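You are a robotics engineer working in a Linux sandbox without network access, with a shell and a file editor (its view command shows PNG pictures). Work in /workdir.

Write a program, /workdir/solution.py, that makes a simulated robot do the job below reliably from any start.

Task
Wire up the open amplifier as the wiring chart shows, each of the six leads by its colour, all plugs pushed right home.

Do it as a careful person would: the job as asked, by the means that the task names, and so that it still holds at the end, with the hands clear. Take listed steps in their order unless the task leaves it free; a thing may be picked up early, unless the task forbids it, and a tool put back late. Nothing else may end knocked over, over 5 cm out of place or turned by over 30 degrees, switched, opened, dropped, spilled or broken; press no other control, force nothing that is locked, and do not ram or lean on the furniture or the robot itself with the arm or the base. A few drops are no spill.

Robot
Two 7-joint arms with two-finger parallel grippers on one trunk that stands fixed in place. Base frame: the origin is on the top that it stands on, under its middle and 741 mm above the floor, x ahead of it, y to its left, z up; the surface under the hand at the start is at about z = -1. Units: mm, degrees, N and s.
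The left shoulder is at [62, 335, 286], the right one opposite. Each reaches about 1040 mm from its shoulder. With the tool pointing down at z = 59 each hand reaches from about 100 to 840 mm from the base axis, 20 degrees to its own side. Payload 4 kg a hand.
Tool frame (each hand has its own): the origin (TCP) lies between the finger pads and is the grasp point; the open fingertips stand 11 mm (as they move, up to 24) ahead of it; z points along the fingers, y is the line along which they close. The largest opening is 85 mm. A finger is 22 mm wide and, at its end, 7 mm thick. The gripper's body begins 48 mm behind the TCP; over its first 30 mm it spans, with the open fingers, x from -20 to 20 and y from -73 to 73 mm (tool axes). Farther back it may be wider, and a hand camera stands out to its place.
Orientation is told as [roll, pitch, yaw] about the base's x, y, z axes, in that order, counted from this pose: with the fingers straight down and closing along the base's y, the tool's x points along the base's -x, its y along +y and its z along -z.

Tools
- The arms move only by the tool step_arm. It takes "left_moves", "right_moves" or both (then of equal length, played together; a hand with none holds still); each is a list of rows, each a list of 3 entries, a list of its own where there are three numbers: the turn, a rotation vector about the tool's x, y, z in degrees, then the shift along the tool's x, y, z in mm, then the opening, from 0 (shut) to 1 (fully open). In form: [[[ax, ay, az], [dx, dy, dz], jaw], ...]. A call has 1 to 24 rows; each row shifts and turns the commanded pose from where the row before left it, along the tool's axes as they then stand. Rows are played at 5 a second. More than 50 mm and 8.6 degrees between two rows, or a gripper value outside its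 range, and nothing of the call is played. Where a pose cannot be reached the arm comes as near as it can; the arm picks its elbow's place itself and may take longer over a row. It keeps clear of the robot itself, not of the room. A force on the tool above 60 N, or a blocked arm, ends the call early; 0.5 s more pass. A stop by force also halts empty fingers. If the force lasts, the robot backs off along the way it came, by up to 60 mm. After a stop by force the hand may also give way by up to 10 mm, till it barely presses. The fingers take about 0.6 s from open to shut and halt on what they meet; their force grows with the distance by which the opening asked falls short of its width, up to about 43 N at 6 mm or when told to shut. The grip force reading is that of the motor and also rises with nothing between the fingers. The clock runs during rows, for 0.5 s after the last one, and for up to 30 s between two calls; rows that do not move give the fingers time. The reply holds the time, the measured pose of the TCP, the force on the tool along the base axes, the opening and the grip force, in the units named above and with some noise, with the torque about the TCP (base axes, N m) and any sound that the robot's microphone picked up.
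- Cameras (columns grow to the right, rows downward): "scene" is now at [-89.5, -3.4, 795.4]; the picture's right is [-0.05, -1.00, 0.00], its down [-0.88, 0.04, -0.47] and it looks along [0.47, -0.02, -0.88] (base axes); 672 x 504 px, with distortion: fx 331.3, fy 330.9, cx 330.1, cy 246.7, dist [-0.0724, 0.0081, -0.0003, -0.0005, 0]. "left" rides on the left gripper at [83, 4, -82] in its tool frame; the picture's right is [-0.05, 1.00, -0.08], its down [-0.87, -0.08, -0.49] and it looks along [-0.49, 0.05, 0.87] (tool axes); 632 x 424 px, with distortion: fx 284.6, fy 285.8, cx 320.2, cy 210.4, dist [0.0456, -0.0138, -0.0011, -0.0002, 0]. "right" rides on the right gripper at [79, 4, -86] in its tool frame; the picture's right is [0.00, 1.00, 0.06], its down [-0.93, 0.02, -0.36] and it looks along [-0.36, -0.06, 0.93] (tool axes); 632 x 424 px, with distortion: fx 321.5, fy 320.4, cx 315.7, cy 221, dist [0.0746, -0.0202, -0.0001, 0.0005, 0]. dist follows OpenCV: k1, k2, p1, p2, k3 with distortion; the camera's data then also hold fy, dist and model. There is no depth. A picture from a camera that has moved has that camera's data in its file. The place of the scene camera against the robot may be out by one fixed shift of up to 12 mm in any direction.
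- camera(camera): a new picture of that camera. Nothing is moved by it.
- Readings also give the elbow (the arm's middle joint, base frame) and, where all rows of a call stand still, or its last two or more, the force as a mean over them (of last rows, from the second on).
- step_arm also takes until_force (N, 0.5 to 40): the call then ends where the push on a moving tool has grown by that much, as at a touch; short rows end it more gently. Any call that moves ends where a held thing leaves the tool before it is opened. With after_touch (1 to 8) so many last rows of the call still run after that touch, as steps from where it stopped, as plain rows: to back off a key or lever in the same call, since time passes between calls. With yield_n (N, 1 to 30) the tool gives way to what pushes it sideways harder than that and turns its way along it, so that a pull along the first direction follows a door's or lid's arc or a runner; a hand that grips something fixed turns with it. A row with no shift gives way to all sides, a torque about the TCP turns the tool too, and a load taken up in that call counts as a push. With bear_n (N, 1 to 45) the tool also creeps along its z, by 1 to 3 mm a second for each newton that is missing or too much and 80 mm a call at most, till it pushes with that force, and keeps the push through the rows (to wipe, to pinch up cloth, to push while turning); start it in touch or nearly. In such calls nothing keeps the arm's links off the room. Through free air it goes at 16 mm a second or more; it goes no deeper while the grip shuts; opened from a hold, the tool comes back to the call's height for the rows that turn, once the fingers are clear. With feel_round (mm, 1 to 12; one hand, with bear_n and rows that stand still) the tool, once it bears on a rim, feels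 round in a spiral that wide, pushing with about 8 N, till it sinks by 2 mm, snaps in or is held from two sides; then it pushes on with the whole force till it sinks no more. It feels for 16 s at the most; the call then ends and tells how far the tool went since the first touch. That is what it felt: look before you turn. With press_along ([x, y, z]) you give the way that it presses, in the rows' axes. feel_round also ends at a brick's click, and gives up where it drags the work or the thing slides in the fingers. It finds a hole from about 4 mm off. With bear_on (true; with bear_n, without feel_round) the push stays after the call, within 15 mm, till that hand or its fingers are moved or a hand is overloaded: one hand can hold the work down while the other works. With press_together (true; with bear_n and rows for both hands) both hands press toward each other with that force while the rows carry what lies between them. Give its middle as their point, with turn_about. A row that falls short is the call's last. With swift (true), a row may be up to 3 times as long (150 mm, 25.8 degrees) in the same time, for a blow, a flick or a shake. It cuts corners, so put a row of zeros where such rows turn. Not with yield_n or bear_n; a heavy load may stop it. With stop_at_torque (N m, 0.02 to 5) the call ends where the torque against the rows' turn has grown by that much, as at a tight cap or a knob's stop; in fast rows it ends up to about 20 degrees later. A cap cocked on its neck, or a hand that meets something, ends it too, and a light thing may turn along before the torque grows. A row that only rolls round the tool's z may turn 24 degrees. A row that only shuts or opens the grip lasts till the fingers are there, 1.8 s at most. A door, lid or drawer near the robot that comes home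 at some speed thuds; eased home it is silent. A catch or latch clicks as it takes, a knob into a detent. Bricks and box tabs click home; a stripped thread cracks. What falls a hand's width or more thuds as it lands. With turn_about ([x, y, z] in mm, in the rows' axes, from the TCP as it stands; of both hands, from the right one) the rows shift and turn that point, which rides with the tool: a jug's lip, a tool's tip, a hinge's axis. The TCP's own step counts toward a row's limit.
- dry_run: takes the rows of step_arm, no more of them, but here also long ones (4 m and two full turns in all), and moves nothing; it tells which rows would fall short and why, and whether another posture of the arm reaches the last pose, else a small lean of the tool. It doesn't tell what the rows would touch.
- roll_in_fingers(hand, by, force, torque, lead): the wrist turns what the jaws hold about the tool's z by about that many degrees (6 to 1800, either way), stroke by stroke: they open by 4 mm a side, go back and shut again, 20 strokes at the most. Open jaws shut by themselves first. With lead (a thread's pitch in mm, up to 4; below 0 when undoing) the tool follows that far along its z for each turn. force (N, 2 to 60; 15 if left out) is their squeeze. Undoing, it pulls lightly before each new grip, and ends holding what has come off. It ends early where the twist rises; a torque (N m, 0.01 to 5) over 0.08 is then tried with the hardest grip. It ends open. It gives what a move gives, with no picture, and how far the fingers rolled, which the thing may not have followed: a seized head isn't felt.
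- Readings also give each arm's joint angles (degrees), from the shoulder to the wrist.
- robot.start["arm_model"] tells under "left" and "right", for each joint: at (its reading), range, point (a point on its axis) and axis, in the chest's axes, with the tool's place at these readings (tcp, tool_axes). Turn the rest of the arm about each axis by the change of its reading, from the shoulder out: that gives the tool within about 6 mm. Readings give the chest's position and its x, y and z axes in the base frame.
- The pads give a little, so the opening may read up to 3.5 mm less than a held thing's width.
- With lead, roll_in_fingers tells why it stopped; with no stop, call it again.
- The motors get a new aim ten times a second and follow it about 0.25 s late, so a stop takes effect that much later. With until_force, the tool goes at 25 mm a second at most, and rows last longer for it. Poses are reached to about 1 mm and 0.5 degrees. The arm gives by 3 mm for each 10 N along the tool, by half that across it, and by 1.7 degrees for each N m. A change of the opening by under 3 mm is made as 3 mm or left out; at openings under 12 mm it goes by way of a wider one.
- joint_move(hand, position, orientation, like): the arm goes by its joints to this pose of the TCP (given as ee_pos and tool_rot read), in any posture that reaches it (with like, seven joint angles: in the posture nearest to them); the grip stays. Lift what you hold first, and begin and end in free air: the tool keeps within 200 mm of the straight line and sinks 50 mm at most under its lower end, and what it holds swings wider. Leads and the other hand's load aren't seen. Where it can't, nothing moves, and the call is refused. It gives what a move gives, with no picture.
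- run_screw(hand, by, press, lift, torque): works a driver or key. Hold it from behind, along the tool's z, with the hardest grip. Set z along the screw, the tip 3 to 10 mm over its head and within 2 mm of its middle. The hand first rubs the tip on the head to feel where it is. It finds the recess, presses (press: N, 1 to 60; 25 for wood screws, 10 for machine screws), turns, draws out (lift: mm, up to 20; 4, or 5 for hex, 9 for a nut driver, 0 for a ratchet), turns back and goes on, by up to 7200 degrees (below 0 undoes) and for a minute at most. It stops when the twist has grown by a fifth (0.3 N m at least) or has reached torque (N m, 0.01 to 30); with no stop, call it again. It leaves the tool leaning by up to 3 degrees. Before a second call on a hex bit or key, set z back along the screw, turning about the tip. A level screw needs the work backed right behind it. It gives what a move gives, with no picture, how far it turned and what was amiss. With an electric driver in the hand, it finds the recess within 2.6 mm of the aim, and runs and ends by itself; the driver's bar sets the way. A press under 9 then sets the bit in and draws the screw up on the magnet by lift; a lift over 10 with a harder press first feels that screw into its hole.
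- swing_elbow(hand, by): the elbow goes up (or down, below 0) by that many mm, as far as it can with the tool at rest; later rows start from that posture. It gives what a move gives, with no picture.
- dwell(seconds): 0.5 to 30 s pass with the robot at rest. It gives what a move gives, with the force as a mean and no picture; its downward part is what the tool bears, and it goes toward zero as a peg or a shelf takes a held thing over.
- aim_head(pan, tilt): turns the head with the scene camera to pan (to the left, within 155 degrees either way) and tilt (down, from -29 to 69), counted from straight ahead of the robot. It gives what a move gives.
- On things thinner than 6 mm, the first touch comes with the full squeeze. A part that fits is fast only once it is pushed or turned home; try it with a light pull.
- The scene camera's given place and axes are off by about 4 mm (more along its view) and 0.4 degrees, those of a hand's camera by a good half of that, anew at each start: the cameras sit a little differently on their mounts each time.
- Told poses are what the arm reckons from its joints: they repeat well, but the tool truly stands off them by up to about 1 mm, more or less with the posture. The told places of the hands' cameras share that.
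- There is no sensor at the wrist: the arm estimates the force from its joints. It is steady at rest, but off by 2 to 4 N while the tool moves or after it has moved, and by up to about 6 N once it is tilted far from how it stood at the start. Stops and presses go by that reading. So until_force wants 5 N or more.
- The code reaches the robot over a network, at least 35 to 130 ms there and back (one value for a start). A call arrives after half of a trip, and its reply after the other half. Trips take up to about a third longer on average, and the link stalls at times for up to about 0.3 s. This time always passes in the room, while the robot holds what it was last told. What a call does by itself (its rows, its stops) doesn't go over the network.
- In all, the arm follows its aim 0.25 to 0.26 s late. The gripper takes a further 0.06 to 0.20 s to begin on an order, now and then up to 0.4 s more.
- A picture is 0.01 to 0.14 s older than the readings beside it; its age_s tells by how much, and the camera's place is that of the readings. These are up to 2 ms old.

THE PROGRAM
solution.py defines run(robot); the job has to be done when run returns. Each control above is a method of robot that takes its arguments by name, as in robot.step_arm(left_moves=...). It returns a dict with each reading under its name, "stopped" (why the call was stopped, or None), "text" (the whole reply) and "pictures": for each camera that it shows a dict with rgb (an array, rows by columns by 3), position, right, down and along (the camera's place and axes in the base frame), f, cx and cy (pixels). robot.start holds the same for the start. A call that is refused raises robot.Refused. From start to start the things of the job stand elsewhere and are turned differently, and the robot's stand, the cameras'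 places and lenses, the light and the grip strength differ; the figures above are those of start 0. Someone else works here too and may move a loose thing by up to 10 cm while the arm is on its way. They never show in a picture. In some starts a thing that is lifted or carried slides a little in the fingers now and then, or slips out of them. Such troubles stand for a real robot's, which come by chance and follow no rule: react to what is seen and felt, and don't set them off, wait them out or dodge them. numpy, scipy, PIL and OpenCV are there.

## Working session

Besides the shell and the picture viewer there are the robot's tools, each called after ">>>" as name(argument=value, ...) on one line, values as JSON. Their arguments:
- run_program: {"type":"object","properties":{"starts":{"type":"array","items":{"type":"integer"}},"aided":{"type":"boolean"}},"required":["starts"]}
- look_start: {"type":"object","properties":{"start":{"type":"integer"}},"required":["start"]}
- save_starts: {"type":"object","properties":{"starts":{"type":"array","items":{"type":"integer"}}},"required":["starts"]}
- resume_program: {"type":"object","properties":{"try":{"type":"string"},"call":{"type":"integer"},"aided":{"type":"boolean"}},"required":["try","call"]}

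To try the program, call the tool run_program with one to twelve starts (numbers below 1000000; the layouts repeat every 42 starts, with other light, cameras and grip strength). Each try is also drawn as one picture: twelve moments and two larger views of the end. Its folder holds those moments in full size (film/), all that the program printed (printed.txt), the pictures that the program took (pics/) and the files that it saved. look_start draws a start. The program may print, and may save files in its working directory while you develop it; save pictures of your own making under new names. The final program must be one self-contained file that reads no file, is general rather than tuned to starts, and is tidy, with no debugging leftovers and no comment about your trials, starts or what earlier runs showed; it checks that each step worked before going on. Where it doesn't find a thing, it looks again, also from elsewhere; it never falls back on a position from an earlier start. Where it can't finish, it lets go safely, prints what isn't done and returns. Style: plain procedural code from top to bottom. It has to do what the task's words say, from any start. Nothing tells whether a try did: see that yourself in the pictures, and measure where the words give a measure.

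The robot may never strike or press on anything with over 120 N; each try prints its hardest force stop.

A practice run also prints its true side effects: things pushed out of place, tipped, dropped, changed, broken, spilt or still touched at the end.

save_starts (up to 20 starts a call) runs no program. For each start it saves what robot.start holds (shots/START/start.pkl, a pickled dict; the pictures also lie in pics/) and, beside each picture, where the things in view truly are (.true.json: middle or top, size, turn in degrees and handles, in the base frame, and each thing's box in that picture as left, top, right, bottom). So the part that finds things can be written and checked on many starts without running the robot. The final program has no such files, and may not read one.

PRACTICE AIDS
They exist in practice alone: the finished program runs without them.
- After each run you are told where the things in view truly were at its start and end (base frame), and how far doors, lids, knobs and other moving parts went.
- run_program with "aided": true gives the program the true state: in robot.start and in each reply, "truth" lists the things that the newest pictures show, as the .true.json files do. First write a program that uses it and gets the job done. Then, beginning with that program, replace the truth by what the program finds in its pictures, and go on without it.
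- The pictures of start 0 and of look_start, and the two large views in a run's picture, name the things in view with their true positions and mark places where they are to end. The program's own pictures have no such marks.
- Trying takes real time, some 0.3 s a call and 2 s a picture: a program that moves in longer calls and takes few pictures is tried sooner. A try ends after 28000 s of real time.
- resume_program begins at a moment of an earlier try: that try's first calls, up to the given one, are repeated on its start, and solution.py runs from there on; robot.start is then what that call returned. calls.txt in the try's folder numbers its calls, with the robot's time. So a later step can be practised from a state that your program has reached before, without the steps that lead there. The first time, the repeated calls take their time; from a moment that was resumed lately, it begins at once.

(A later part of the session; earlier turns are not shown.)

```bash
cd /workdir && cat src/30_see.py
```

```text
# ---------------------------------------------------------------- pictures

# The middle of what a hand's camera sees past the fingers, in the tool's axes.
SIGHT = unit([-0.21, 0.0, 1.0])


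def as_view(camera, told):
    view = SimpleNamespace(camera=camera, rgb=np.asarray(told["rgb"], np.float32), place=np.array(told["position"]),
                           axes=np.array([told["right"], told["down"], told["along"]]),
                           focal=np.array([told["f"], told.get("fy", told["f"])]),
                           centre=np.array([told["cx"], told["cy"]]), dist=told.get("dist", np.zeros(5)))
    view.free = np.ones(view.rgb.shape[:2], np.uint8)
    if camera in HANDS:
        p, R = measured_pose(camera)
        half = W.reading[camera + "_finger_gap"] / 2
        tip = FINGERTIP - 12 * (2 * half / FULL_GAP) ** 2
        pad = box_points((-12, 12), (half - 0.5, half + 10), (tip - 38, tip + 1), 99)
        knuckle = box_points((-18, 18), (half + 2, half + 26), (tip - 56, tip - 40), 99)
        link = np.vstack([knuckle, box_points((-19, 19), (14, 58 + half / 2), (-62, -56), 99)])
        for part in (pad, np.vstack([pad[pad[:, 2] < 0], knuckle]), link):
            for way in (1, -1):
                outline = project(view, p + (part * [1, way, 1]) @ R.T)
                cv2.fillConvexPoly(view.free, cv2.convexHull(np.rint(outline).astype(np.int32)), 0)
    return view


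def take(camera):
    return as_view(camera, W.robot.camera(camera=camera)["pictures"][camera])


def project(view, points):
    """Pixels of base-frame points, with what is known of the error in the camera's mounting taken out."""
    fix = W.camera_fix[view.camera]
    seen = ((points - view.place) @ view.axes.T - fix[:3]) @ Rotation.from_rotvec(fix[3:]).as_matrix()
    x, y = np.moveaxis(np.clip(seen[..., :2] / np.maximum(seen[..., 2:], 1e-3), -1.6, 1.6), -1, 0)
    k1, k2, p1, p2, k3 = view.dist
    r2 = x * x + y * y
    radial = 1 + r2 * (k1 + r2 * (k2 + r2 * k3))
    return view.centre + view.focal * np.stack([x * radial + 2 * p1 * x * y + p2 * (r2 + 2 * x * x),
                                                y * radial + p1 * (r2 + 2 * y * y) + 2 * p2 * x * y], -1)


def sample(view, points):
    """The colours at a sheet of points, and which of the points are in the picture and not behind the fingers."""
    pixels = project(view, points).astype(np.float32)
    return (cv2.remap(view.rgb, pixels, None, cv2.INTER_LINEAR, borderMode=cv2.BORDER_REPLICATE),
            cv2.remap(view.free, pixels, None, cv2.INTER_NEAREST) > 0)


def in_sight(eye, points):
    """Whether nothing that is known to stand on the bench lies between low points and an eye."""
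    ray = eye - points
    clear = np.ones(ray.shape[:-1], bool)
    for rise in (0, 12, 24, 32, 52, 100, 170, 260):
        on_ray = points + ray * np.minimum(rise / ray[..., 2:], 1)
        clear &= W.heights[0][cells(on_ray)] < on_ray[..., 2] - W.bench + (-4 if rise else 1)
    return clear


def go_and_look(hand, target, distance, sight=-UP, yaw=None):
    """A picture of a point, taken as nearly as may be along the given line of sight and with the given yaw."""
    g = grid(np.radians(np.arange(0, 360, 20)), (-0.5, -0.25, 0, 0.25, 0.5), (-0.5, -0.25, 0, 0.25, 0.5), (1, 1.25))
    g = g.reshape(-1, 4)
    level = turn(UP, g[:, 0]) @ TOOL_DOWN
    along = unit(unit(sight) + at_height(g[:, 1:3], 0.0))
    spin = np.cross(level @ SIGHT, along)
    R = Rotation.from_rotvec(unit(spin) * np.arcsin(norm(spin))[:, None]).as_matrix() @ level
    eye = target - distance * g[:, 3:] * along
    p = eye - R @ W.camera_mount[hand]
    q, cost = postures(hand, p, R)
    tips, body, loops = hand_clearance(hand, p, R, FULL_GAP)
    cost += np.where((np.minimum(tips, body) > 35) & (loops > 10) & in_sight(eye, target), 0, np.inf)
    cost += 4 * norm(g[:, 1:3]) + 4 * g[:, 3] + np.abs(q - joints(hand)).max(-1) / 90
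    if yaw is not None:
        cost -= 3 * np.cos(g[:, 0] - yaw)
    for i in np.argsort(cost)[:8]:
        if np.isfinite(cost[i]) and go_to(hand, p[i], R[i]):
            if W.gap[hand] < FULL_GAP:
                set_gap(hand, FULL_GAP)
            return take(hand)
    return None


# ---------------------------------------------------------------- the amplifier and its chart

def features(rgb):
    """Two colour differences and the local contrast: what stays the same under any light."""
    log = np.log(rgb.astype(np.float32) + 12)
    light = 0.6 * log.mean(-1)
    return np.dstack([log[..., 0] - log[..., 1], log[..., 2] - log[..., 1], light - cv2.blur(light, (15, 15))])


def drawing(xy, as_chart):
    """How the amplifier, or its drawing on the chart, looks at nominal places."""
    rgb = np.full(xy.shape[:-1] + (3,), 240 if as_chart else 120, np.float32)
    if as_chart:
        rgb[in_box(xy, CASE_PARTS[0][0])] = 205
    for box, colour in BOARDS:
        rgb[in_box(xy, box)] = 0.45 * np.array(colour) + 125 if as_chart else colour
    if not as_chart:
        rgb[np.abs(xy[..., None, :] - SOCKETS).max(-1).min(-1) < 9] = (190, 190, 175)
    return features(cv2.GaussianBlur(rgb, (0, 0), 1.5))


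def spot_amp(view):
    """Finds the amplifier roughly by the pattern of its boards."""
    xy = grid(np.arange(-40, 760, 3), np.arange(-600, 900, 3))
    seen = features(sample(view, at_height(xy, W.bench + 32))[0])
    patch = grid(np.arange(-180, 181, 3), np.arange(-180, 181, 3))
    finds = []
    for yaw in np.radians(np.arange(-45, 46, 3)):
        local = patch @ turn(UP, yaw)[:2, :2]
        mask = in_box(local, CASE_PARTS[0][0], -7).astype(np.float32)
        match = np.nan_to_num(cv2.matchTemplate(seen, drawing(local, False), cv2.TM_CCOEFF_NORMED, mask=mask),
                              posinf=0, neginf=0)
        finds.append((match.max(), yaw, xy[np.unravel_index(match.argmax(), match.shape)] + 180))
    score, yaw, middle = max(finds, key=lambda find: find[0])
    if score > 0.55:
        W.amp_yaw, W.amp_middle = yaw, middle
    return score > 0.55


def find_holes(view, search, sockets=None):
    """The empty sockets that the picture shows near where they are expected: numbers, pixels and colours."""
    step = 0.4
    span = step * np.arange(-round((search + 7.2) / step), round((search + 7.2) / step) + 1)
    radius = norm(grid(np.arange(-18, 19), np.arange(-18, 19))) * step
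    holes = []
    for socket in set(range(len(SOCKETS))) - set(W.seated) if sockets is None else sockets:
        rgb, free = sample(view, from_amp(SOCKETS[socket] + grid(span, span), SOCKET_HEIGHT))
        pattern = np.clip(radius - (2.3 if socket in JACK_SOCKETS else 3.25), -0.6, 0.6).astype(np.float32)
        match = cv2.matchTemplate(rgb.min(-1), pattern, cv2.TM_CCOEFF_NORMED)
        i, j = np.unravel_index(match.argmax(), match.shape)
        if match[i, j] < 0.8 or min(i, j) == 0 or max(i, j) == len(match) - 1 or not free[i:i + 37, j:j + 37].all():
            continue
        fine = [(a - c) / (2 * (a + c - 2 * b)) for a, b, c in (match[i - 1:i + 2, j], match[i, j - 1:j + 2])]
        place = SOCKETS[socket] + span[[i + 18, j + 18]] + step * np.array(fine)
        holes.append((socket, project(view, from_amp(place, SOCKET_HEIGHT)),
                      np.median(rgb[i:i + 37, j:j + 37][radius > 5], 0)))
    return holes


def hole_misses(view, holes, offset):
    return project(view, socket_top([hole[0] for hole in holes]) + offset) - [hole[1] for hole in holes]


def fit_amp(sightings, calibrate):
    """Fits the amplifier's place to the holes seen in pictures.

    With calibrate, also its size, the bench's height and the errors in the mounting of the hands' cameras.
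    """
    before = np.r_[W.amp_middle, 150 * W.amp_yaw, W.bench]
    spread = np.array([2.0, 2.0, 3.5, 0.004, 0.004, 0.004])

    def misses(x):
        W.amp_middle, W.amp_yaw = x[:2], x[2] / 150
        if calibrate:
            W.bench, W.scale = x[3], 1 + 0.06 * x[4]
            W.camera_fix.update(zip(HANDS, x[5:17].reshape(2, 6) * spread))
        return np.vstack([hole_misses(*seen, 0.5 * offset) for seen, offset in zip(sightings, x[17:].reshape(-1, 3))])

    fit = least_squares(lambda x: np.r_[misses(x).ravel() / 0.15, (x[:4] - before) / 20, x[4:]],
                        np.r_[before, np.zeros(13 + 3 * len(sightings))], loss="soft_l1", f_scale=2.0)
    return np.median(norm(misses(fit.x)))


def chart_points(xy, chart):
    slope = np.sin(chart.lean) * heading(chart.yaw) + np.cos(chart.lean) * UP
    return at_height(chart.foot, W.bench) + chart.scale * ((xy[..., :1] - CHART_SHEET[0]) * slope
                                                           + xy[..., 1:] * heading(chart.yaw + np.pi / 2))


def spot_chart(view):
    """Finds how the chart stands behind the amplifier."""
    xy = grid(np.arange(-99, 106, 3), np.arange(-168, 169, 3))

    def plain(image):
        return unit((image - image.mean((0, 1))).ravel())

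    def chart_of(x):
        return SimpleNamespace(foot=x[:2], yaw=x[2] / 200, scale=x[3] / 150, lean=x[4] / 200)

    def misses(x, blur):
        rgb = sample(view, chart_points(xy, chart_of(x)))[0]
        return np.r_[plain(features(cv2.GaussianBlur(rgb, (0, 0), blur))) - wanted, (x[3:] - (183, 105)) / 400]

    wanted = plain(drawing(xy, True))
    guesses = grid(W.amp_middle[0] + np.arange(90, 290, 20), W.amp_middle[1] + np.arange(-120, 121, 24),
                   [0], [183], [105]).reshape(-1, 5)
    fits = []
    for x in sorted(guesses, key=lambda x: norm(misses(x, 4)))[:3]:
        for blur in (3, 1.5):
            x = least_squares(lambda y: misses(y - 1000, blur), x + 1000, diff_step=1e-3, max_nfev=25).x - 1000
        fits.append((1 - norm(misses(x, 1.5)) ** 2 / 2, chart_of(x)))
    return max(fits, key=lambda fit: fit[0])


def read_chart(view, chart):
    """The two sockets of each colour, by the dots on the chart; None if any of them is in doubt."""
    rgb, free = sample(view, chart_points(SOCKETS[:, None] + grid((-2, 0, 2), (-2, 0, 2)).reshape(-1, 2), chart))
    unlike = norm(tint(view, np.median(rgb, 1))[:, None] - np.repeat(list(TINTS.values()), 2, 0))
    sockets, slots = linear_sum_assignment(unlike)
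    if not free.all() or (unlike[sockets, slots] > unlike.min(1) + 0.03).any():
        return None
    return {colour: tuple(sockets[slots // 2 == k].tolist()) for k, colour in enumerate(TINTS)}


# ---------------------------------------------------------------- the leads

TINTS = {"white": (-0.01, -0.01), "yellow": (0.195, 0.24), "red": (0.44, 0.02), "green": (-0.2, 0.2),
         "blue": (-0.24, -0.23), "purple": (0.005, -0.195)}
BENCH_TINT = np.array([-0.045, 0.012])
# What a cell of the ground map holds; the leads' colours count up from 1.
UNSEEN, FOREIGN, BARE = -2, -1, 0


def ground_code(colour):
    return 1 + list(TINTS).index(colour)


def tint(view, rgb):
    """Colours without their brightness, against the cream of the sockets."""
    balanced = rgb / W.white[view.camera] + 1
    return balanced @ np.array([[1, 0], [-0.5, 0.866], [-0.5, -0.866]]) / balanced.sum(-1, keepdims=True)


def likeness(view, rgb, free, colour, step):
    """For each point of a sheet, from 0 to 1, whether it has a lead's colour."""
    if colour == "white":
        light = (rgb / W.white[view.camera]).min(-1)
        filled = np.where(free, light, np.median(light[free]) if free.any() else 0)
        around = cv2.medianBlur(np.clip(filled, 1, 255).astype(np.uint8), 2 * int(30 / step) + 1)
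        strength = (light / around - 1) / 0.7
        astray = norm(tint(view, rgb) - TINTS[colour]) / 0.055
    else:
        seen, wanted = tint(view, rgb) - BENCH_TINT, TINTS[colour] - BENCH_TINT
        strength = seen @ wanted / (wanted @ wanted)
        astray = norm(seen - strength[..., None] * wanted) / (0.035 + 0.12 * norm(seen))
    return (np.clip((strength - 0.25) / 0.4, 0, 1) * np.clip((1.4 - astray) / 0.4, 0, 1) * free).astype(np.float32)


def paler_than_bench(view, rgb, free, points):
    """From 0 to 1, whether points lack the green of the bench behind them, as a white plug does even in the shade."""
    ray = points - view.place
    free = free & (W.heights[1][cells(view.place + ray * (W.bench - view.place[2]) / ray[..., 2:])] == 0)
    tints, light = tint(view, cv2.GaussianBlur(rgb, (0, 0), 1)), rgb.mean(-1)
    green = free & (norm(tints - BENCH_TINT) < np.minimum(norm(tints - TINTS["white"]), 0.04))
    if green.sum() < 500:
        return np.zeros(free.shape)
    bench = np.median(tints[green], 0)
    wanted = TINTS["white"] - bench
    pale = np.clip(((tints - bench) @ wanted / (wanted @ wanted) - 0.4) / 0.4, 0, 1)
    return pale * (free & (norm(tints - TINTS["white"]) < 0.05) & (light > 0.5 * np.median(light[green])))


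def plug_points(face, axis, places):
    """Points given as (along the axis from the face, to the left) on plugs that lie flat."""
    return face[..., None, :] + W.scale * (places[:, :1] * axis[..., None, :]
                                           + places[:, 1:] * np.cross(UP, axis)[..., None, :])


def find_plugs(colour, share, corner):
    """The plugs in a top view with one point to the millimetre: a body with a sleeve and a cord at one end."""
    thick = cv2.filter2D(share, -1, disc(4) / disc(4).sum())
    near_cord = cv2.dilate(share, disc(3))
    parts = ((share, (-22, -17, -12, -7, -3), (-4.5, 0, 4.5), 1.0), (share, (-27, -29, -31), (-1.5, 1.5), 0.5),
             (near_cord, (-36, -40, -44), (0,), 0.3), (share, (-22, -17, -12, -7, -3), (-9, 9), -0.7),
             (share, (3, 5), (-5.5, 5.5), -0.4), (share, (-29, -32), (-6.5, 6.5), -0.3), (share, (5, 16), (0,), -0.2))
    middles = 2 * np.argwhere(thick[::2, ::2] > 0.75)
    if not 0 < len(middles) < 4000:
        return []
    axis = heading(np.radians(np.arange(0, 360, 7.5)))
    face = at_height(middles, 0.0)[:, None] + PLUG_BODY / 2 * W.scale * axis
    means = []
    for image, along, across, _ in parts:
        points = plug_points(face, axis, grid(along, across).reshape(-1, 2))
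        means.append(ndimage.map_coordinates(image, [points[..., 0], points[..., 1]], order=1).mean(-1))
    score = sum(mean * part[3] for mean, part in zip(means, parts)) * (means[0] > 0.7) * (means[1] > 0.4)
    plugs = []
    while score.max() > 1.15:
        i, j = np.unravel_index(score.argmax(), score.shape)
        plugs.append(SimpleNamespace(colour=colour, face=corner + face[i, j], axis=axis[j], score=score[i, j]))
        score[segment_distance(middles, face[i, j, :2], (face[i, j] - 30 * axis[j])[:2]) < 9] = 0
    return plugs


def opened(mask, radius):
    """What is left of a mask where a disc of so many cells' radius fits into it."""
    return cv2.morphologyEx(mask.astype(np.uint8), cv2.MORPH_OPEN, disc(radius)) > 0


def survey(view):
    """Enters what a picture shows of the bench in the maps and in the list of loose plugs."""
    low, high = cells(view.place - 340), cells(view.place + 340)
    window = np.s_[low[0]:high[0], low[1]:high[1]]
    level = W.bench + PLUG_RADIUS * W.scale
    coarse = at_height(MAP_XY[window], level)
    seen = sample(view, coarse)[1] & (unit(view.place - coarse)[..., 2] > 0.64) & (off_case(coarse) < 330)
    seen &= in_sight(view.place, coarse) | W.clutter[window]
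    if not seen.any():
        return
    fine = coarse[0, 0] + at_height(grid(*(np.arange(2 * size) for size in seen.shape)), 0.0)
    rgb, free = sample(view, fine)
    free &= np.kron(ndimage.binary_dilation(seen, iterations=2), np.ones((2, 2), bool))
    tints = tint(view, cv2.blur(rgb, (5, 5))[::2, ::2])
    bench = np.median(np.vstack([tints[seen & (norm(tints - BENCH_TINT) < 0.035)], BENCH_TINT]), 0)
    off_bench = cv2.medianBlur(norm(tints - bench).astype(np.float32), 5)
    unknown = ((W.heights[0][window] == 0) | W.clutter[window]) & free[::2, ::2]
    wide = opened(ndimage.binary_fill_holes(opened(off_bench > 0.03, 2) & unknown), 8)
    things, _ = ndimage.label(wide)
    mere_loop = np.bincount(things.ravel(), off_bench.ravel() < 0.02) > 0.25 * np.bincount(things.ravel())
    wide = cv2.dilate((wide & ~mere_loop[things]).astype(np.uint8), disc(3)) > 0
    ground = np.where(off_bench < 0.03, BARE, FOREIGN)
    plugs = []
    for colour in TINTS:
        share = likeness(view, rgb, free, colour, 1.0)
        pieces, _ = ndimage.label(share > 0.3, np.ones((3, 3)))
        ground[((np.bincount(pieces.ravel()) > 40)[pieces] & (pieces > 0))[::2, ::2] & ~wide] = ground_code(colour)
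        for plug in find_plugs(colour, share, coarse[0, 0]):
            distance = norm(coarse - plug.face + 12 * plug.axis)
            alone = not wide[distance < 8].any() and (off_bench[distance < 35] < 0.03).mean() > 0.3
            if (alone or plug.score > 1.68) and (colour != "white" or seen[distance < 7].all()):
                plug.view = view
                plugs.append(plug)
    W.ground[window][seen] = ground[seen]
    whole = np.zeros_like(W.clutter)
    whole[window] = ndimage.binary_erosion(seen, iterations=3)
    kept = [old for old in W.plugs if not whole[cells([old.face, old.face - 35 * old.axis])].all()
            and all(norm(old.face - new.face) > 9 for new in plugs)]
    W.plugs = kept + plugs
    gaudy = ndimage.binary_fill_holes(opened(wide & (off_bench > 0.13), 2))
    for plug in W.plugs:
        gaudy &= norm(coarse - middle_of(plug)) > 32
    W.clutter[window][seen] = (gaudy & (off_case(coarse) > 60))[seen]


def middle_of(plug):
    return plug.face - PLUG_BODY / 2 * W.scale * plug.axis


def sight_plug(view, plug, search):
    """Fits a plug's outline to a picture.  Gives the eye, the ray to the plug's middle and the normal of the plane
    in which its axis is seen, or None if the picture shows no such plug there."""
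    ray = unit(middle_of(plug) - view.place)
    left = unit(np.cross(plug.axis, ray))
    slant = abs(ray @ plug.axis) / norm(np.cross(ray, plug.axis))
    places = grid(np.arange(-40, 36, 0.5), np.arange(-32, 32, 0.5))
    points = middle_of(plug) + W.scale * places @ [plug.axis, left]
    rgb, free = sample(view, points)
    used = free & in_box(places, (-20, 16, -9, 9), search)
    if slant > 1.5 or used.sum() < 1500:
        return None
    share = likeness(view, rgb, free, plug.colour, 0.5)
    if plug.colour == "white":
        share = np.maximum(share, paler_than_bench(view, rgb, free, points))
    share, places = share[used], places[used]

    def outline(x, every=1):
        along, across = ((places[::every] - x[:2]) @ turn(UP, x[2] / 20)[:2, :2]).T
        bulge = slant * np.sqrt(np.maximum(PLUG_RADIUS ** 2 - across ** 2, 0))
        body = np.maximum(np.abs(across) - PLUG_RADIUS, np.abs(along) - PLUG_BODY / 2 - bulge)
        tail = np.abs(across) - np.interp(-along - PLUG_BODY / 2, (0, PLUG_SLEEVE, 9, 12, 14), (4, 2.8, 1.5, 1.5, -2))
        return 1 / (1 + np.exp(np.minimum(body, np.maximum(tail, along)) / 0.45))

    guesses = grid(range(-6, 7, 3), np.linspace(-search, search, 7), np.linspace(-search, search, 5)).reshape(-1, 3)
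    guess = min(guesses, key=lambda x: norm(outline(x, 3) - share[::3]) ** 2 + 0.3 * x @ x)
    x = least_squares(lambda x: outline(x) - share, guess + 0.1, loss="soft_l1", f_scale=0.3).x
    if outline(x).sum() < 1330 or outline(x) @ share < 0.6 * outline(x).sum():
        return None
    ray = unit(middle_of(plug) + W.scale * x[:2] @ [plug.axis, left] - view.place)
    return view.place, ray, unit(np.cross(heading(x[2] / 20)[:2] @ [plug.axis, left], ray))


def refine_plug(views, plug, search=5):
    """A plug as some pictures show it, or None.  Its tilt and height are kept where the pictures don't tell them."""
    sights = [sight for sight in (sight_plug(view, plug, search) for view in views) if sight]
    if not sights:
        return None
    eyes, rays, normals = map(np.array, zip(*sights))
    before = np.r_[middle_of(plug), np.arctan2(plug.axis[1], plug.axis[0]), np.arcsin(plug.axis[2])]

    def axis_of(x):
        return np.cos(x[4]) * heading(x[3]) + np.sin(x[4]) * UP

    x = least_squares(lambda x: np.r_[np.cross(rays, x[:3] - eyes).ravel(), 50 * normals @ axis_of(x),
                                      (x - before) * (0, 0, 0.08, 0, 3)], before).x
    return SimpleNamespace(colour=plug.colour, face=x[:3] + PLUG_BODY / 2 * W.scale * axis_of(x), axis=axis_of(x),
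                           score=plug.score, view=plug.view, parallax=norm(normals[:, None] - normals).max())


def resting_height(tilt):
    """How high the middle of a plug is while its front edge is on the bench."""
    return W.bench + W.scale * (PLUG_BODY / 2 * np.abs(np.sin(tilt)) + PLUG_RADIUS * np.cos(tilt))


def measure_plug(hand, plug, views):
    """Looks at a plug from its sides, since its cord may hold it aslant.  Adds new pictures to the given ones.
    One that lies against its mate can only be told from it from above."""
    if mate_within(plug, 22):
        return refine_plug(views[:1], plug)
    left = unit(np.cross(UP, plug.axis))
    left *= np.sign(left @ (views[0].place - plug.face)) or 1
    found = None
    for sight in (None, 0.8 * left - UP, -0.8 * left - UP):
        if sight is not None:
            views += filter(None, [go_and_look(hand, middle_of(plug), 210, sight)])
        found = refine_plug(views, plug, 11)
        found = found and refine_plug(views, found)
        if found and found.parallax > 0.45:
            break
    if not found or found.parallax < 0.25:
        return found and refine_plug(views[:1], plug)
    middle, tilt = middle_of(found), np.arcsin(found.axis[2])
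    if -0.05 < tilt < 0.1:
        found.axis, tilt = unit(found.axis * [1, 1, 0]), 0.0
    if middle[2] < resting_height(tilt) + 8 or not tilt:
        middle[2] = resting_height(tilt)
    found.face = middle + PLUG_BODY / 2 * W.scale * found.axis
    return found


def gap_under_plug(view, colour, top):
    """How far above a socket's top the plug that stands in it ends, as seen from low down.
    Below that its pin or a pinched cord shows, which lacks a coloured plug's tint and is darker than a white one."""
    toward = unit((view.place - top) * [1, 1, 0])
    heights = np.arange(7.6, -0.7, -0.2)
    front = top + PLUG_RADIUS * W.scale * turn(UP, np.linspace(-0.25, 0.25, 7)) @ toward + heights[:, None, None] * UP
    rgb = sample(view, front)[0].mean(1) + 10
    if colour == "white":
        own = np.log(rgb.mean(1)) + 10 * np.maximum(norm(tint(view, rgb)) - 0.05, 0)
    else:
        own = 3 * np.minimum(tint(view, rgb) @ unit(TINTS[colour]), 0.15)
    falls = np.minimum(own[:-6], np.median(own[:6])) - own[6:]
    return heights[3 + falls.argmax()] if falls.max() > 0.12 else 0.0


def plug_shows(view, socket):
    """Whether a socket is seen covered by the colour of its plug, with no dark hole in its middle."""
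    places = grid(np.arange(-4.5, 4.6, 0.75), np.arange(-4.5, 4.6, 0.75))
    rgb, free = sample(view, from_amp(SOCKETS[socket] + places, SOCKET_HEIGHT))
    codes = 1 + norm(tint(view, rgb)[..., None, :] - 0.8 * np.array(list(TINTS.values()))).argmin(-1)
    light = rgb.mean(-1)
    return (free.all() and (codes[norm(places) < 4.7] == ground_code(W.seated[socket])).mean() > 0.7
            and light[norm(places) < 2.5].min() > 0.62 * np.median(light))
```

```bash
cd /workdir && cat src/40_plan.py
```

```text
# ---------------------------------------------------------------- choosing grips and places

LEANS = np.array([35.0, 40.0, 45.0, 50.0, 55.0, 65.0, 75.0])
SIDES = np.radians(np.arange(0, 360, 10))
WAYS = np.radians(np.arange(0, 360, 12))
LANDING_DISTANCES = (180.0, 210.0, 240.0)
# The first plug of a lead comes in this high over the sockets: low enough to leave the other one trailing far out.
TOW_HEIGHT = 42.0
# Nearer to the robot than this, the mast and the arms' bases leave a hand little room.
ROOMY_FROM = 160.0
# How far behind its face a plug is held: to be plugged in, and to be moved by its body, its nose or its cord.
GRIP_BACK, BODY_BACK, NOSE_BACK, CORD_BACK = 19.3, 12.5, 1.0, 39.0


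def opening(back=GRIP_BACK, play=4.5):
    return 2 * ((CORD_RADIUS if back == CORD_BACK else PLUG_RADIUS) * W.scale + play)


def grip_point(plug, back):
    """Where a plug is pinched.  Its cord sags below its axis."""
    return plug.face - back * W.scale * plug.axis - 2.5 * UP * (back == CORD_BACK)


def on_bench(xy):
    return at_height(xy, resting_height(0.0))


def open_sockets(colour):
    return [socket for socket in W.wiring[colour] if socket not in W.seated]


def anchor_of(colour):
    """The socket that a half-done lead hangs on, or None."""
    return next((socket for socket in W.wiring[colour] if socket in W.seated), None)


def loose_plugs(colour):
    anchor = anchor_of(colour)
    plugs = [plug for plug in W.plugs if plug.colour == colour
             and (anchor is None or norm(plug.face - socket_top(anchor)) < CORD_LENGTH + 60)]
    return sorted(plugs, key=lambda plug: -plug.score)[:len(open_sockets(colour))]


def mate_within(plug, distance):
    """Whether the lead's other plug lies that close by, as it does where the cord is twisted."""
    return any(near is not plug and norm(middle_of(near) - middle_of(plug)) < distance
               for near in loose_plugs(plug.colour))


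def crowding(hand, plug, p, R, gap):
    """The cost of the other plugs and cords that lie where the fingers come down."""
    tips = np.vstack([hand_points(hand, gap)[0], box_points((-11, 11), (-gap / 2, gap / 2), (14, FINGERTIP), 3)])
    tips = p[:, None] + tips @ np.swapaxes(R, 1, 2)
    low = tips[..., 2] < W.bench + 13
    ground = W.ground[cells(tips)]
    cost = 20 * (low & (ground > 0) & (ground != ground_code(plug.colour))).sum(1) / np.maximum(low.sum(1), 1)
    for near in (near for colour in TINTS for near in loose_plugs(colour) if near is not plug):
        ends = near.face - np.array([[3], [PLUG_BODY - 1]]) * W.scale * near.axis
        room = segment_distance(at_height(tips, np.maximum(tips[..., 2] - 2, ends[:, 2].mean())), *ends).min(1)
        cost += np.where(room > 4.5, np.maximum(8.5 - room, 0), np.inf)
    return cost


def rate_picks(hand, plug, back, leans, flips):
    """For ways to take hold of a plug: their postures, costs and the openings to come down with."""
    point = grip_point(plug, back)
    p, R = pick_pose(point, plug.axis, leans, flips)
    q, cost = rate_poses(hand, p, R, opening())
    cost += 12 * max(1.68 - plug.score, 0)
    wide, narrow = crowding(hand, plug, p, R, opening()), crowding(hand, plug, p, R, opening(back, 2.5)) + 1
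    tried = sum(3.0 * (np.abs(leans - lean) < 8) + 2 for who, where, lean in W.tried_grips
                if who == hand and norm(where - point) < 6)
    return q, cost + np.minimum(wide, narrow) + tried, np.where(wide <= narrow, opening(), opening(back, 2.5))


def seated_pose(top, side, lean):
    return grip_pose(top + GRIP_BACK * W.scale * UP, -UP, side, lean)


def rate_insertions(hand, socket):
    """Postures and costs, by lean and side, of holding a plug in a socket."""
    leans, sides = grid(LEANS, SIDES).reshape(-1, 2).T
    q, cost = rate_poses(hand, *seated_pose(socket_top(socket), heading(sides), leans), opening())
    cost += np.maximum(leans - 55, 0) / 6 + np.maximum(45 - leans, 0) / 12
    for away in socket_top(list(W.seated)) - socket_top(socket):
        hides_the_hole = (norm(away) < 70) & (norm(away - norm(away) * heading(sides)) < 13)
        cost += 3 * hides_the_hole
    cost += sum(2.0 * (heading(sides) @ side > 0.9) for who, where, side in W.tried_sides
                if (who, where) == (hand, socket))
    return q.reshape(len(LEANS), -1, 7), cost.reshape(len(LEANS), -1)


def rate_lies(middles, axes, onward):
    """The cost of taking a plug from each of some places on the bench, given what follows for each hand and lean."""
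    points = middles - (GRIP_BACK - BODY_BACK) * W.scale * axes
    least = np.full(len(points), np.inf)
    for hand in HANDS:
        for k in np.argsort(onward[hand]):
            todo = np.flatnonzero(least > onward[hand][k] + 0.3)
            if len(todo):
                cost = rate_poses(hand, *pick_pose(points[todo], axes[todo], LEANS[k]), opening())[1]
                least[todo] = np.minimum(least[todo], cost + onward[hand][k])
    return least


def ground_cost(colour, points):
    """How badly patches of points (the last axis but one) are taken up by other things."""
    ground = W.ground[cells(points)]
    blocked = ((W.heights[1][cells(points)] > 0) | (ground == FOREIGN)) & (off_case(points) > 14)
    return (15 * blocked + 30 * ((ground > 0) & (ground != ground_code(colour))) + (ground == UNSEEN)).mean(-1)


def rate_landings(colour, first, second):
    """The best places, counted from the first socket, to set down the lead's other plug, and their costs.
    From there its cord draws it in, and may hold it aslant where it climbs over the case's wall."""
    top = socket_top(first)
    ways, spans, twists, aslant = grid(WAYS, (140, 160, 180), (-0.4, 0.4), (0, 1)).reshape(-1, 4).T
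    middles = top + W.scale * spans[:, None] * heading(ways + twists / 2)
    tilt = aslant * np.clip((105 - off_case(middles)) / 130, 0, 0.5)
    middles[:, 2] = resting_height(tilt)
    axes = np.cos(tilt)[:, None] * heading(ways + twists) - np.sin(tilt)[:, None] * UP
    W.seated[first] = colour
    update_heights()
    lies = rate_lies(middles, axes, {hand: rate_insertions(hand, second)[1].min(1) for hand in HANDS})
    del W.seated[first]
    update_heights()

    def strip(start, end, half_width):
        return plug_points(top, heading(WAYS), grid(np.arange(start, end, 3),
                                                    np.arange(-half_width, half_width + 1, 3)).reshape(-1, 2))

    cost = ((np.minimum(lies, 12) + np.maximum(75 - off_case(middles), 0) / 12).reshape(len(WAYS), -1).mean(1)
            + 5 * np.isinf(lies).reshape(len(WAYS), -1).all(1)
            + ground_cost(colour, strip(110, 220, 36)) + 8 * (W.loops[cells(strip(10, 130, 9))] > 148 * W.scale).mean(1)
            + 10 * (W.heights[0][cells(strip(10, 200, 6))] > 68 * W.scale).any(1)
            + sum(3.0 * (heading(WAYS) @ unit(way) > 0.9) for where, way in W.tried_landings if where == first))
    cost = np.concatenate([cost + ground_cost(colour, strip(170, far + 35, 45)) * (far - 135) / 140 + (240 - far) / 50
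                           for far in LANDING_DISTANCES])
    best = np.argsort(cost)[:24]
    return W.scale * np.vstack([far * heading(WAYS) for far in LANDING_DISTANCES])[best], cost[best]


def rate_tows(hand, p, R, landings):
    """The cost of the hand's way in from each landing to each pose at a socket."""
    cost = np.zeros((len(p), len(landings)))
    for share, rise in ((1.0, 240), (0.85, TOW_HEIGHT), (0.55, TOW_HEIGHT), (0.25, TOW_HEIGHT)):
        i, j = np.nonzero(np.isfinite(cost))
        on_way = p[i] + share * landings[j] + rise * UP
        tips, body, _ = hand_clearance(hand, on_way, R[i], opening(play=0))
        cost[i, j] += (0.3 * postures(hand, on_way, R[i])[1] + 0.4 * np.sqrt(depth_in_loops(hand, on_way, R[i]))
                       + np.where(np.minimum(tips, body) > 5, 0, np.inf))
    return cost


def deliveries(colour):
    """For each hand and lean, the ways to put a plug of this lead into a socket."""
    sockets, anchor = open_sockets(colour), anchor_of(colour)
    found = {hand: [[] for _ in LEANS] for hand in HANDS}
    for socket in sockets:
        landings, landing_cost = rate_landings(colour, socket, sum(sockets) - socket) if anchor is None else ([None], 0)
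        for hand in HANDS:
            q, cost = rate_insertions(hand, socket)
            k, j = np.nonzero(np.isfinite(cost))
            sides = heading(SIDES[j])
            p, R = seated_pose(socket_top(socket), sides, LEANS[k])
            if anchor is None:
                extra = (landing_cost + rate_tows(hand, p, R, landings)
                         + 2.5 * np.maximum(sides @ unit(landings).T + 0.3, 0))
            else:
                extra = 3 * np.maximum(sides @ unit(socket_top(anchor) - socket_top(socket)), 0)[:, None]
            for i in np.flatnonzero(np.isfinite(extra.min(1))):
                found[hand][k[i]].append(SimpleNamespace(cost=cost[k[i], j[i]] + extra[i].min(), socket=socket,
                                                         side=sides[i], lean=LEANS[k[i]], q=q[k[i], j[i]], R=R[i],
                                                         landing=landings[extra[i].argmin()]))
    return found


def ranked(options, q):
    """The cost of the best delivery from a posture, and those that come close to it, the cheapest first.
    A plug whose lead is already plugged in should be turned little."""
    costs = [option.cost + np.abs(option.q - q).max() / (80 if option.landing is None else 160) for option in options]
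    return min(costs), [options[i] for i in np.argsort(costs) if costs[i] < min(costs) + 4]


def cheapest(plans):
    return min((plan for plan in plans if plan and np.isfinite(plan.cost)), key=lambda plan: plan.cost, default=None)


def best_pick(colour, options):
    """The cheapest grip with which a plug of this lead goes straight into a socket, or None."""
    picks = []
    for plug in loose_plugs(colour):
        for hand in HANDS:
            q, cost, gap = rate_picks(hand, plug, GRIP_BACK, LEANS, 1.0)
            for k in np.flatnonzero(np.isfinite(cost)):
                if options[hand][k]:
                    least, onward = ranked(options[hand][k], q[k])
                    picks.append(SimpleNamespace(kind="pick", cost=cost[k] + least, hand=hand, plug=plug, back=GRIP_BACK,
                                                 lean=LEANS[k], flip=1.0, gap=gap[k], onward=onward))
    return cheapest(picks)


def best_pull(colour, surcharge):
    """The cheapest grip with which the one seated plug of a lead is pulled out and delivered anew, or None."""
    socket, pulls = anchor_of(colour), []
    del W.seated[socket]
    update_heights()
    options = deliveries(colour)
    for hand in HANDS:
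        q, cost = rate_insertions(hand, socket)
        for k, j in enumerate(cost.argmin(1)):
            if np.isfinite(cost[k, j]) and options[hand][k]:
                least, onward = ranked(options[hand][k], q[k, j])
                pulls.append(SimpleNamespace(kind="pull", cost=surcharge + cost[k, j] + least, hand=hand,
                                             socket=socket, side=heading(SIDES[j]), lean=LEANS[k], onward=onward))
    W.seated[socket] = colour
    update_heights()
    return cheapest(pulls)


def rate_new_lies(plug, options):
    """Places and axes near a plug to which it may be moved, with the cost of going on from there."""
    anchor = anchor_of(plug.colour)
    yaws = np.radians(np.arange(0, 360, 20))
    xy = grid(np.arange(-275, 276, 25), np.arange(-275, 276, 25)).reshape(-1, 2)
    xy = plug.face[:2] + xy[norm(xy) <= 275]
    lane = np.linspace(middle_of(plug)[:2], xy, 40, axis=1)
    xy = xy[(W.heights[0][cells(lane[:, 6:])] < 30).all(1) & (W.ground[cells(xy)] >= BARE) & (off_case(xy) > 35)]
    middles, axes = on_bench(np.repeat(xy, len(yaws), 0)), heading(np.tile(yaws, len(xy)))
    cost = norm(middles - plug.face) / 250 + np.maximum(ROOMY_FROM - middles[:, 0], 0) / 25
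    cost += ground_cost(plug.colour, plug_points(middles, axes, grid(range(-44, 32, 4), range(-24, 25, 4)).reshape(-1, 2)))
    for near in (near for near in loose_plugs(plug.colour) if near is not plug):
        span = middles - middle_of(near)
        cost += np.maximum(150 - norm(span), 0) / 20 + 0.5 * (1 - (unit(span) * axes).sum(1))
    if anchor is not None:
        span = (middles - 20 * axes - socket_top(anchor)) * [1, 1, 0]
        bend = 1 - (unit(span) * axes).sum(1)
        cost += np.where(27 + np.hypot(norm(span), 80) + 25 * bend < CORD_LENGTH * W.scale, bend, np.inf)
    onward = {hand: np.array([min((option.cost for option in by_lean), default=np.inf) for by_lean in options[hand]])
              for hand in HANDS}
    ok = cost < 8
    lies = np.full(len(middles), np.inf)
    lies[ok] = rate_lies(middles[ok], axes[ok], onward)
    capped = np.minimum(lies, lies.min(initial=99) + 8).reshape(-1, len(yaws))
    return middles, axes, cost + 0.5 * lies + 0.25 * (np.roll(capped, 1, 1) + np.roll(capped, -1, 1)).ravel()


def best_move(colour, options, surcharge):
    """The cheapest way to lay a plug of this lead where it can be taken for its socket, or None."""
    moves = []
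    leans, flips = grid((-20, 0, 25, 45), (1, -1)).reshape(-1, 2).T
    leans = leans * flips
    for plug in loose_plugs(colour):
        middles, axes, onward = rate_new_lies(plug, options)
        best = [i for i in np.argsort(onward)[:150] if np.isfinite(onward[i])]
        grips = {BODY_BACK: 0.0, NOSE_BACK: 1.5, CORD_BACK: 8.0 if mate_within(plug, 30) else 3.0}
        for hand, back in ((hand, back) for hand in HANDS for back in grips if best):
            q, cost, gap = rate_picks(hand, plug, back, leans, flips)
            for k in np.flatnonzero(np.isfinite(cost)):
                p, R = pick_pose(middles[best] - (back - BODY_BACK) * W.scale * axes[best], axes[best], leans[k], flips[k])
                end_q, total = rate_poses(hand, p, R, opening())
                total += cost[k] + onward[best] + np.abs(end_q - q[k]).max(1) / 90 + grips[back]
                targets = [(p[i], R[i], end_q[i]) for i in np.argsort(total)[:5] if np.isfinite(total[i])]
                if targets:
                    moves.append(SimpleNamespace(kind="move", cost=surcharge + total.min(), hand=hand, plug=plug,
                                                 back=back, lean=leans[k], flip=flips[k], gap=gap[k], onward=targets))
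    return cheapest(moves)


def cord_stretches(colour):
    """Middles and directions of the places where a lead's cord has been seen to run alone and fairly straight."""
    pieces, _ = ndimage.label((W.ground == ground_code(colour)) & (W.heights[1] == 0), np.ones((3, 3)))
    cord = MAP_XY[(np.bincount(pieces.ravel()) > 60)[pieces] & (pieces > 0)]
    stretches = []
    for point in cord:
        near = cord[norm(cord - point) < 14]
        spread, ways = np.linalg.eigh(np.cov(near.T))
        if spread[0] < 4 and spread[1] > 45 and all(norm(point - done[0]) > 10 for done in stretches):
            stretches.append((near.mean(0), ways[:, 1]))
    middles, ways = np.reshape(stretches, (-1, 2, 2)).transpose(1, 0, 2)
    return at_height(middles, W.bench + CORD_RADIUS), at_height(ways, 0.0)


def best_drag(colour, surcharge):
    """The cheapest way to take a loose lead and draw it out into the open, or None.
    It is taken by its cord, or askew by a plug, which then turns between the pads."""
    drags = []
    leans, flips = grid((-45, -25, 0, 25, 45), (1, -1)).reshape(-1, 2).T
    ways, spans = grid(WAYS, (130, 180, 230, 280)).reshape(-1, 2).T
    pulls = spans[:, None] * heading(ways)
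    holds_at = [(SimpleNamespace(colour=colour), point, axis, opening()) for point, axis in zip(*cord_stretches(colour))]
    holds_at += [(plug, middle_of(plug), axis, opening(play=14)) for plug in loose_plugs(colour)
                 for axis in turn(UP, (-0.9, -0.45, 0.45, 0.9)) @ unit(plug.axis * [1, 1, 0])]
    for part, point, axis, gap in holds_at:
        ends = point + pulls
        trail = plug_points(ends, heading(ways), grid(range(-130, 20, 5), range(-25, 26, 5)).reshape(-1, 2))
        lane = plug_points(np.linspace(point, ends, 50, axis=1)[:, 5:], heading(ways)[:, None], grid([0], (-12, 0, 12))[0])
        room = (spans / 150 + ground_cost(colour, trail) + ground_cost(colour, lane).mean(1)
                + np.maximum(ROOMY_FROM + 20 - trail[..., 0], 0).mean(1) / 12
                + np.maximum(70 - off_case(trail), 0).mean(1) / 6
                + np.where((W.heights[0][cells(lane)] > 0).any((1, 2)) | (W.ground[cells(ends)] < BARE), np.inf, 0))
        best = np.argsort(room)[:12]
        extra = (min([norm(middle_of(plug) - point) for plug in loose_plugs(colour)] + [100]) / 50
                 + sum(3.0 for _, where, _ in W.tried_grips if norm(where - point) < 12))
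        for hand in HANDS:
            p, R = pick_pose(point, axis, leans, flips)
            q, cost = rate_poses(hand, p, R, gap)
            cost += crowding(hand, part, p, R, gap) + np.abs(leans) / 20 + extra
            for k in (k for k in np.argsort(cost)[:2] if np.isfinite(cost[k])):
                end_q, total = rate_poses(hand, p[k] + pulls[best] + 10 * UP, np.tile(R[k], (len(best), 1, 1)), opening())
                total += cost[k] + room[best] + np.where(np.abs(end_q - q[k]).max(1) < 110, 0, np.inf)
                drags.append(SimpleNamespace(kind="drag", cost=surcharge + total.min(), hand=hand, point=point, p=p[k],
                                             R=R[k], gap=gap, pull=pulls[best[total.argmin()]]))
    return cheapest(drags)


def least_cost(options):
    return min((option.cost for hand in HANDS for by_lean in options[hand] for option in by_lean), default=40.0)


def best_step(colour):
    """The cheapest thing to do next with a lead, or None; and by how much it is dearer than the delivery alone.
    The longer a lead has been worked on in vain, the sooner it is laid out anew."""
    options, vain = deliveries(colour), W.vain_steps[colour]
    least, step = least_cost(options), best_pick(colour, options)
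    for_moving, for_laying_out = 6 + 1.5 * vain.count("move"), 10 - 1.5 * len(vain)
    if step is None or step.cost > least + for_moving + 1:
        step = cheapest([step, best_move(colour, options, for_moving)])
    if step is None or step.cost > least + for_laying_out + 4:
        step = cheapest([step, best_drag(colour, least + for_laying_out) if anchor_of(colour) is None
                         else best_pull(colour, for_laying_out + 5)])
    return step, step.cost - least if step else np.inf


def wiring_order():
    """The order of the leads in which the finished ones stand least in the way, chosen from the last one back."""
    def effort(colour, finished):
        W.seated = {socket: done for done in finished for socket in W.wiring[done]}
        W.ground = np.where(np.isin(ground, [ground_code(done) for done in finished]), BARE, ground)
        update_heights()
        return least_cost(deliveries(colour)) ** 2

    ground, colours = W.ground, []
    if_first = {colour: effort(colour, []) for colour in W.wiring}
    while if_first:
        colours.insert(0, min(if_first, key=lambda colour: effort(colour, set(if_first) - {colour}) - if_first[colour]))
        del if_first[colours[0]]
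    W.seated, W.ground = {}, ground
    update_heights()
    return colours
```

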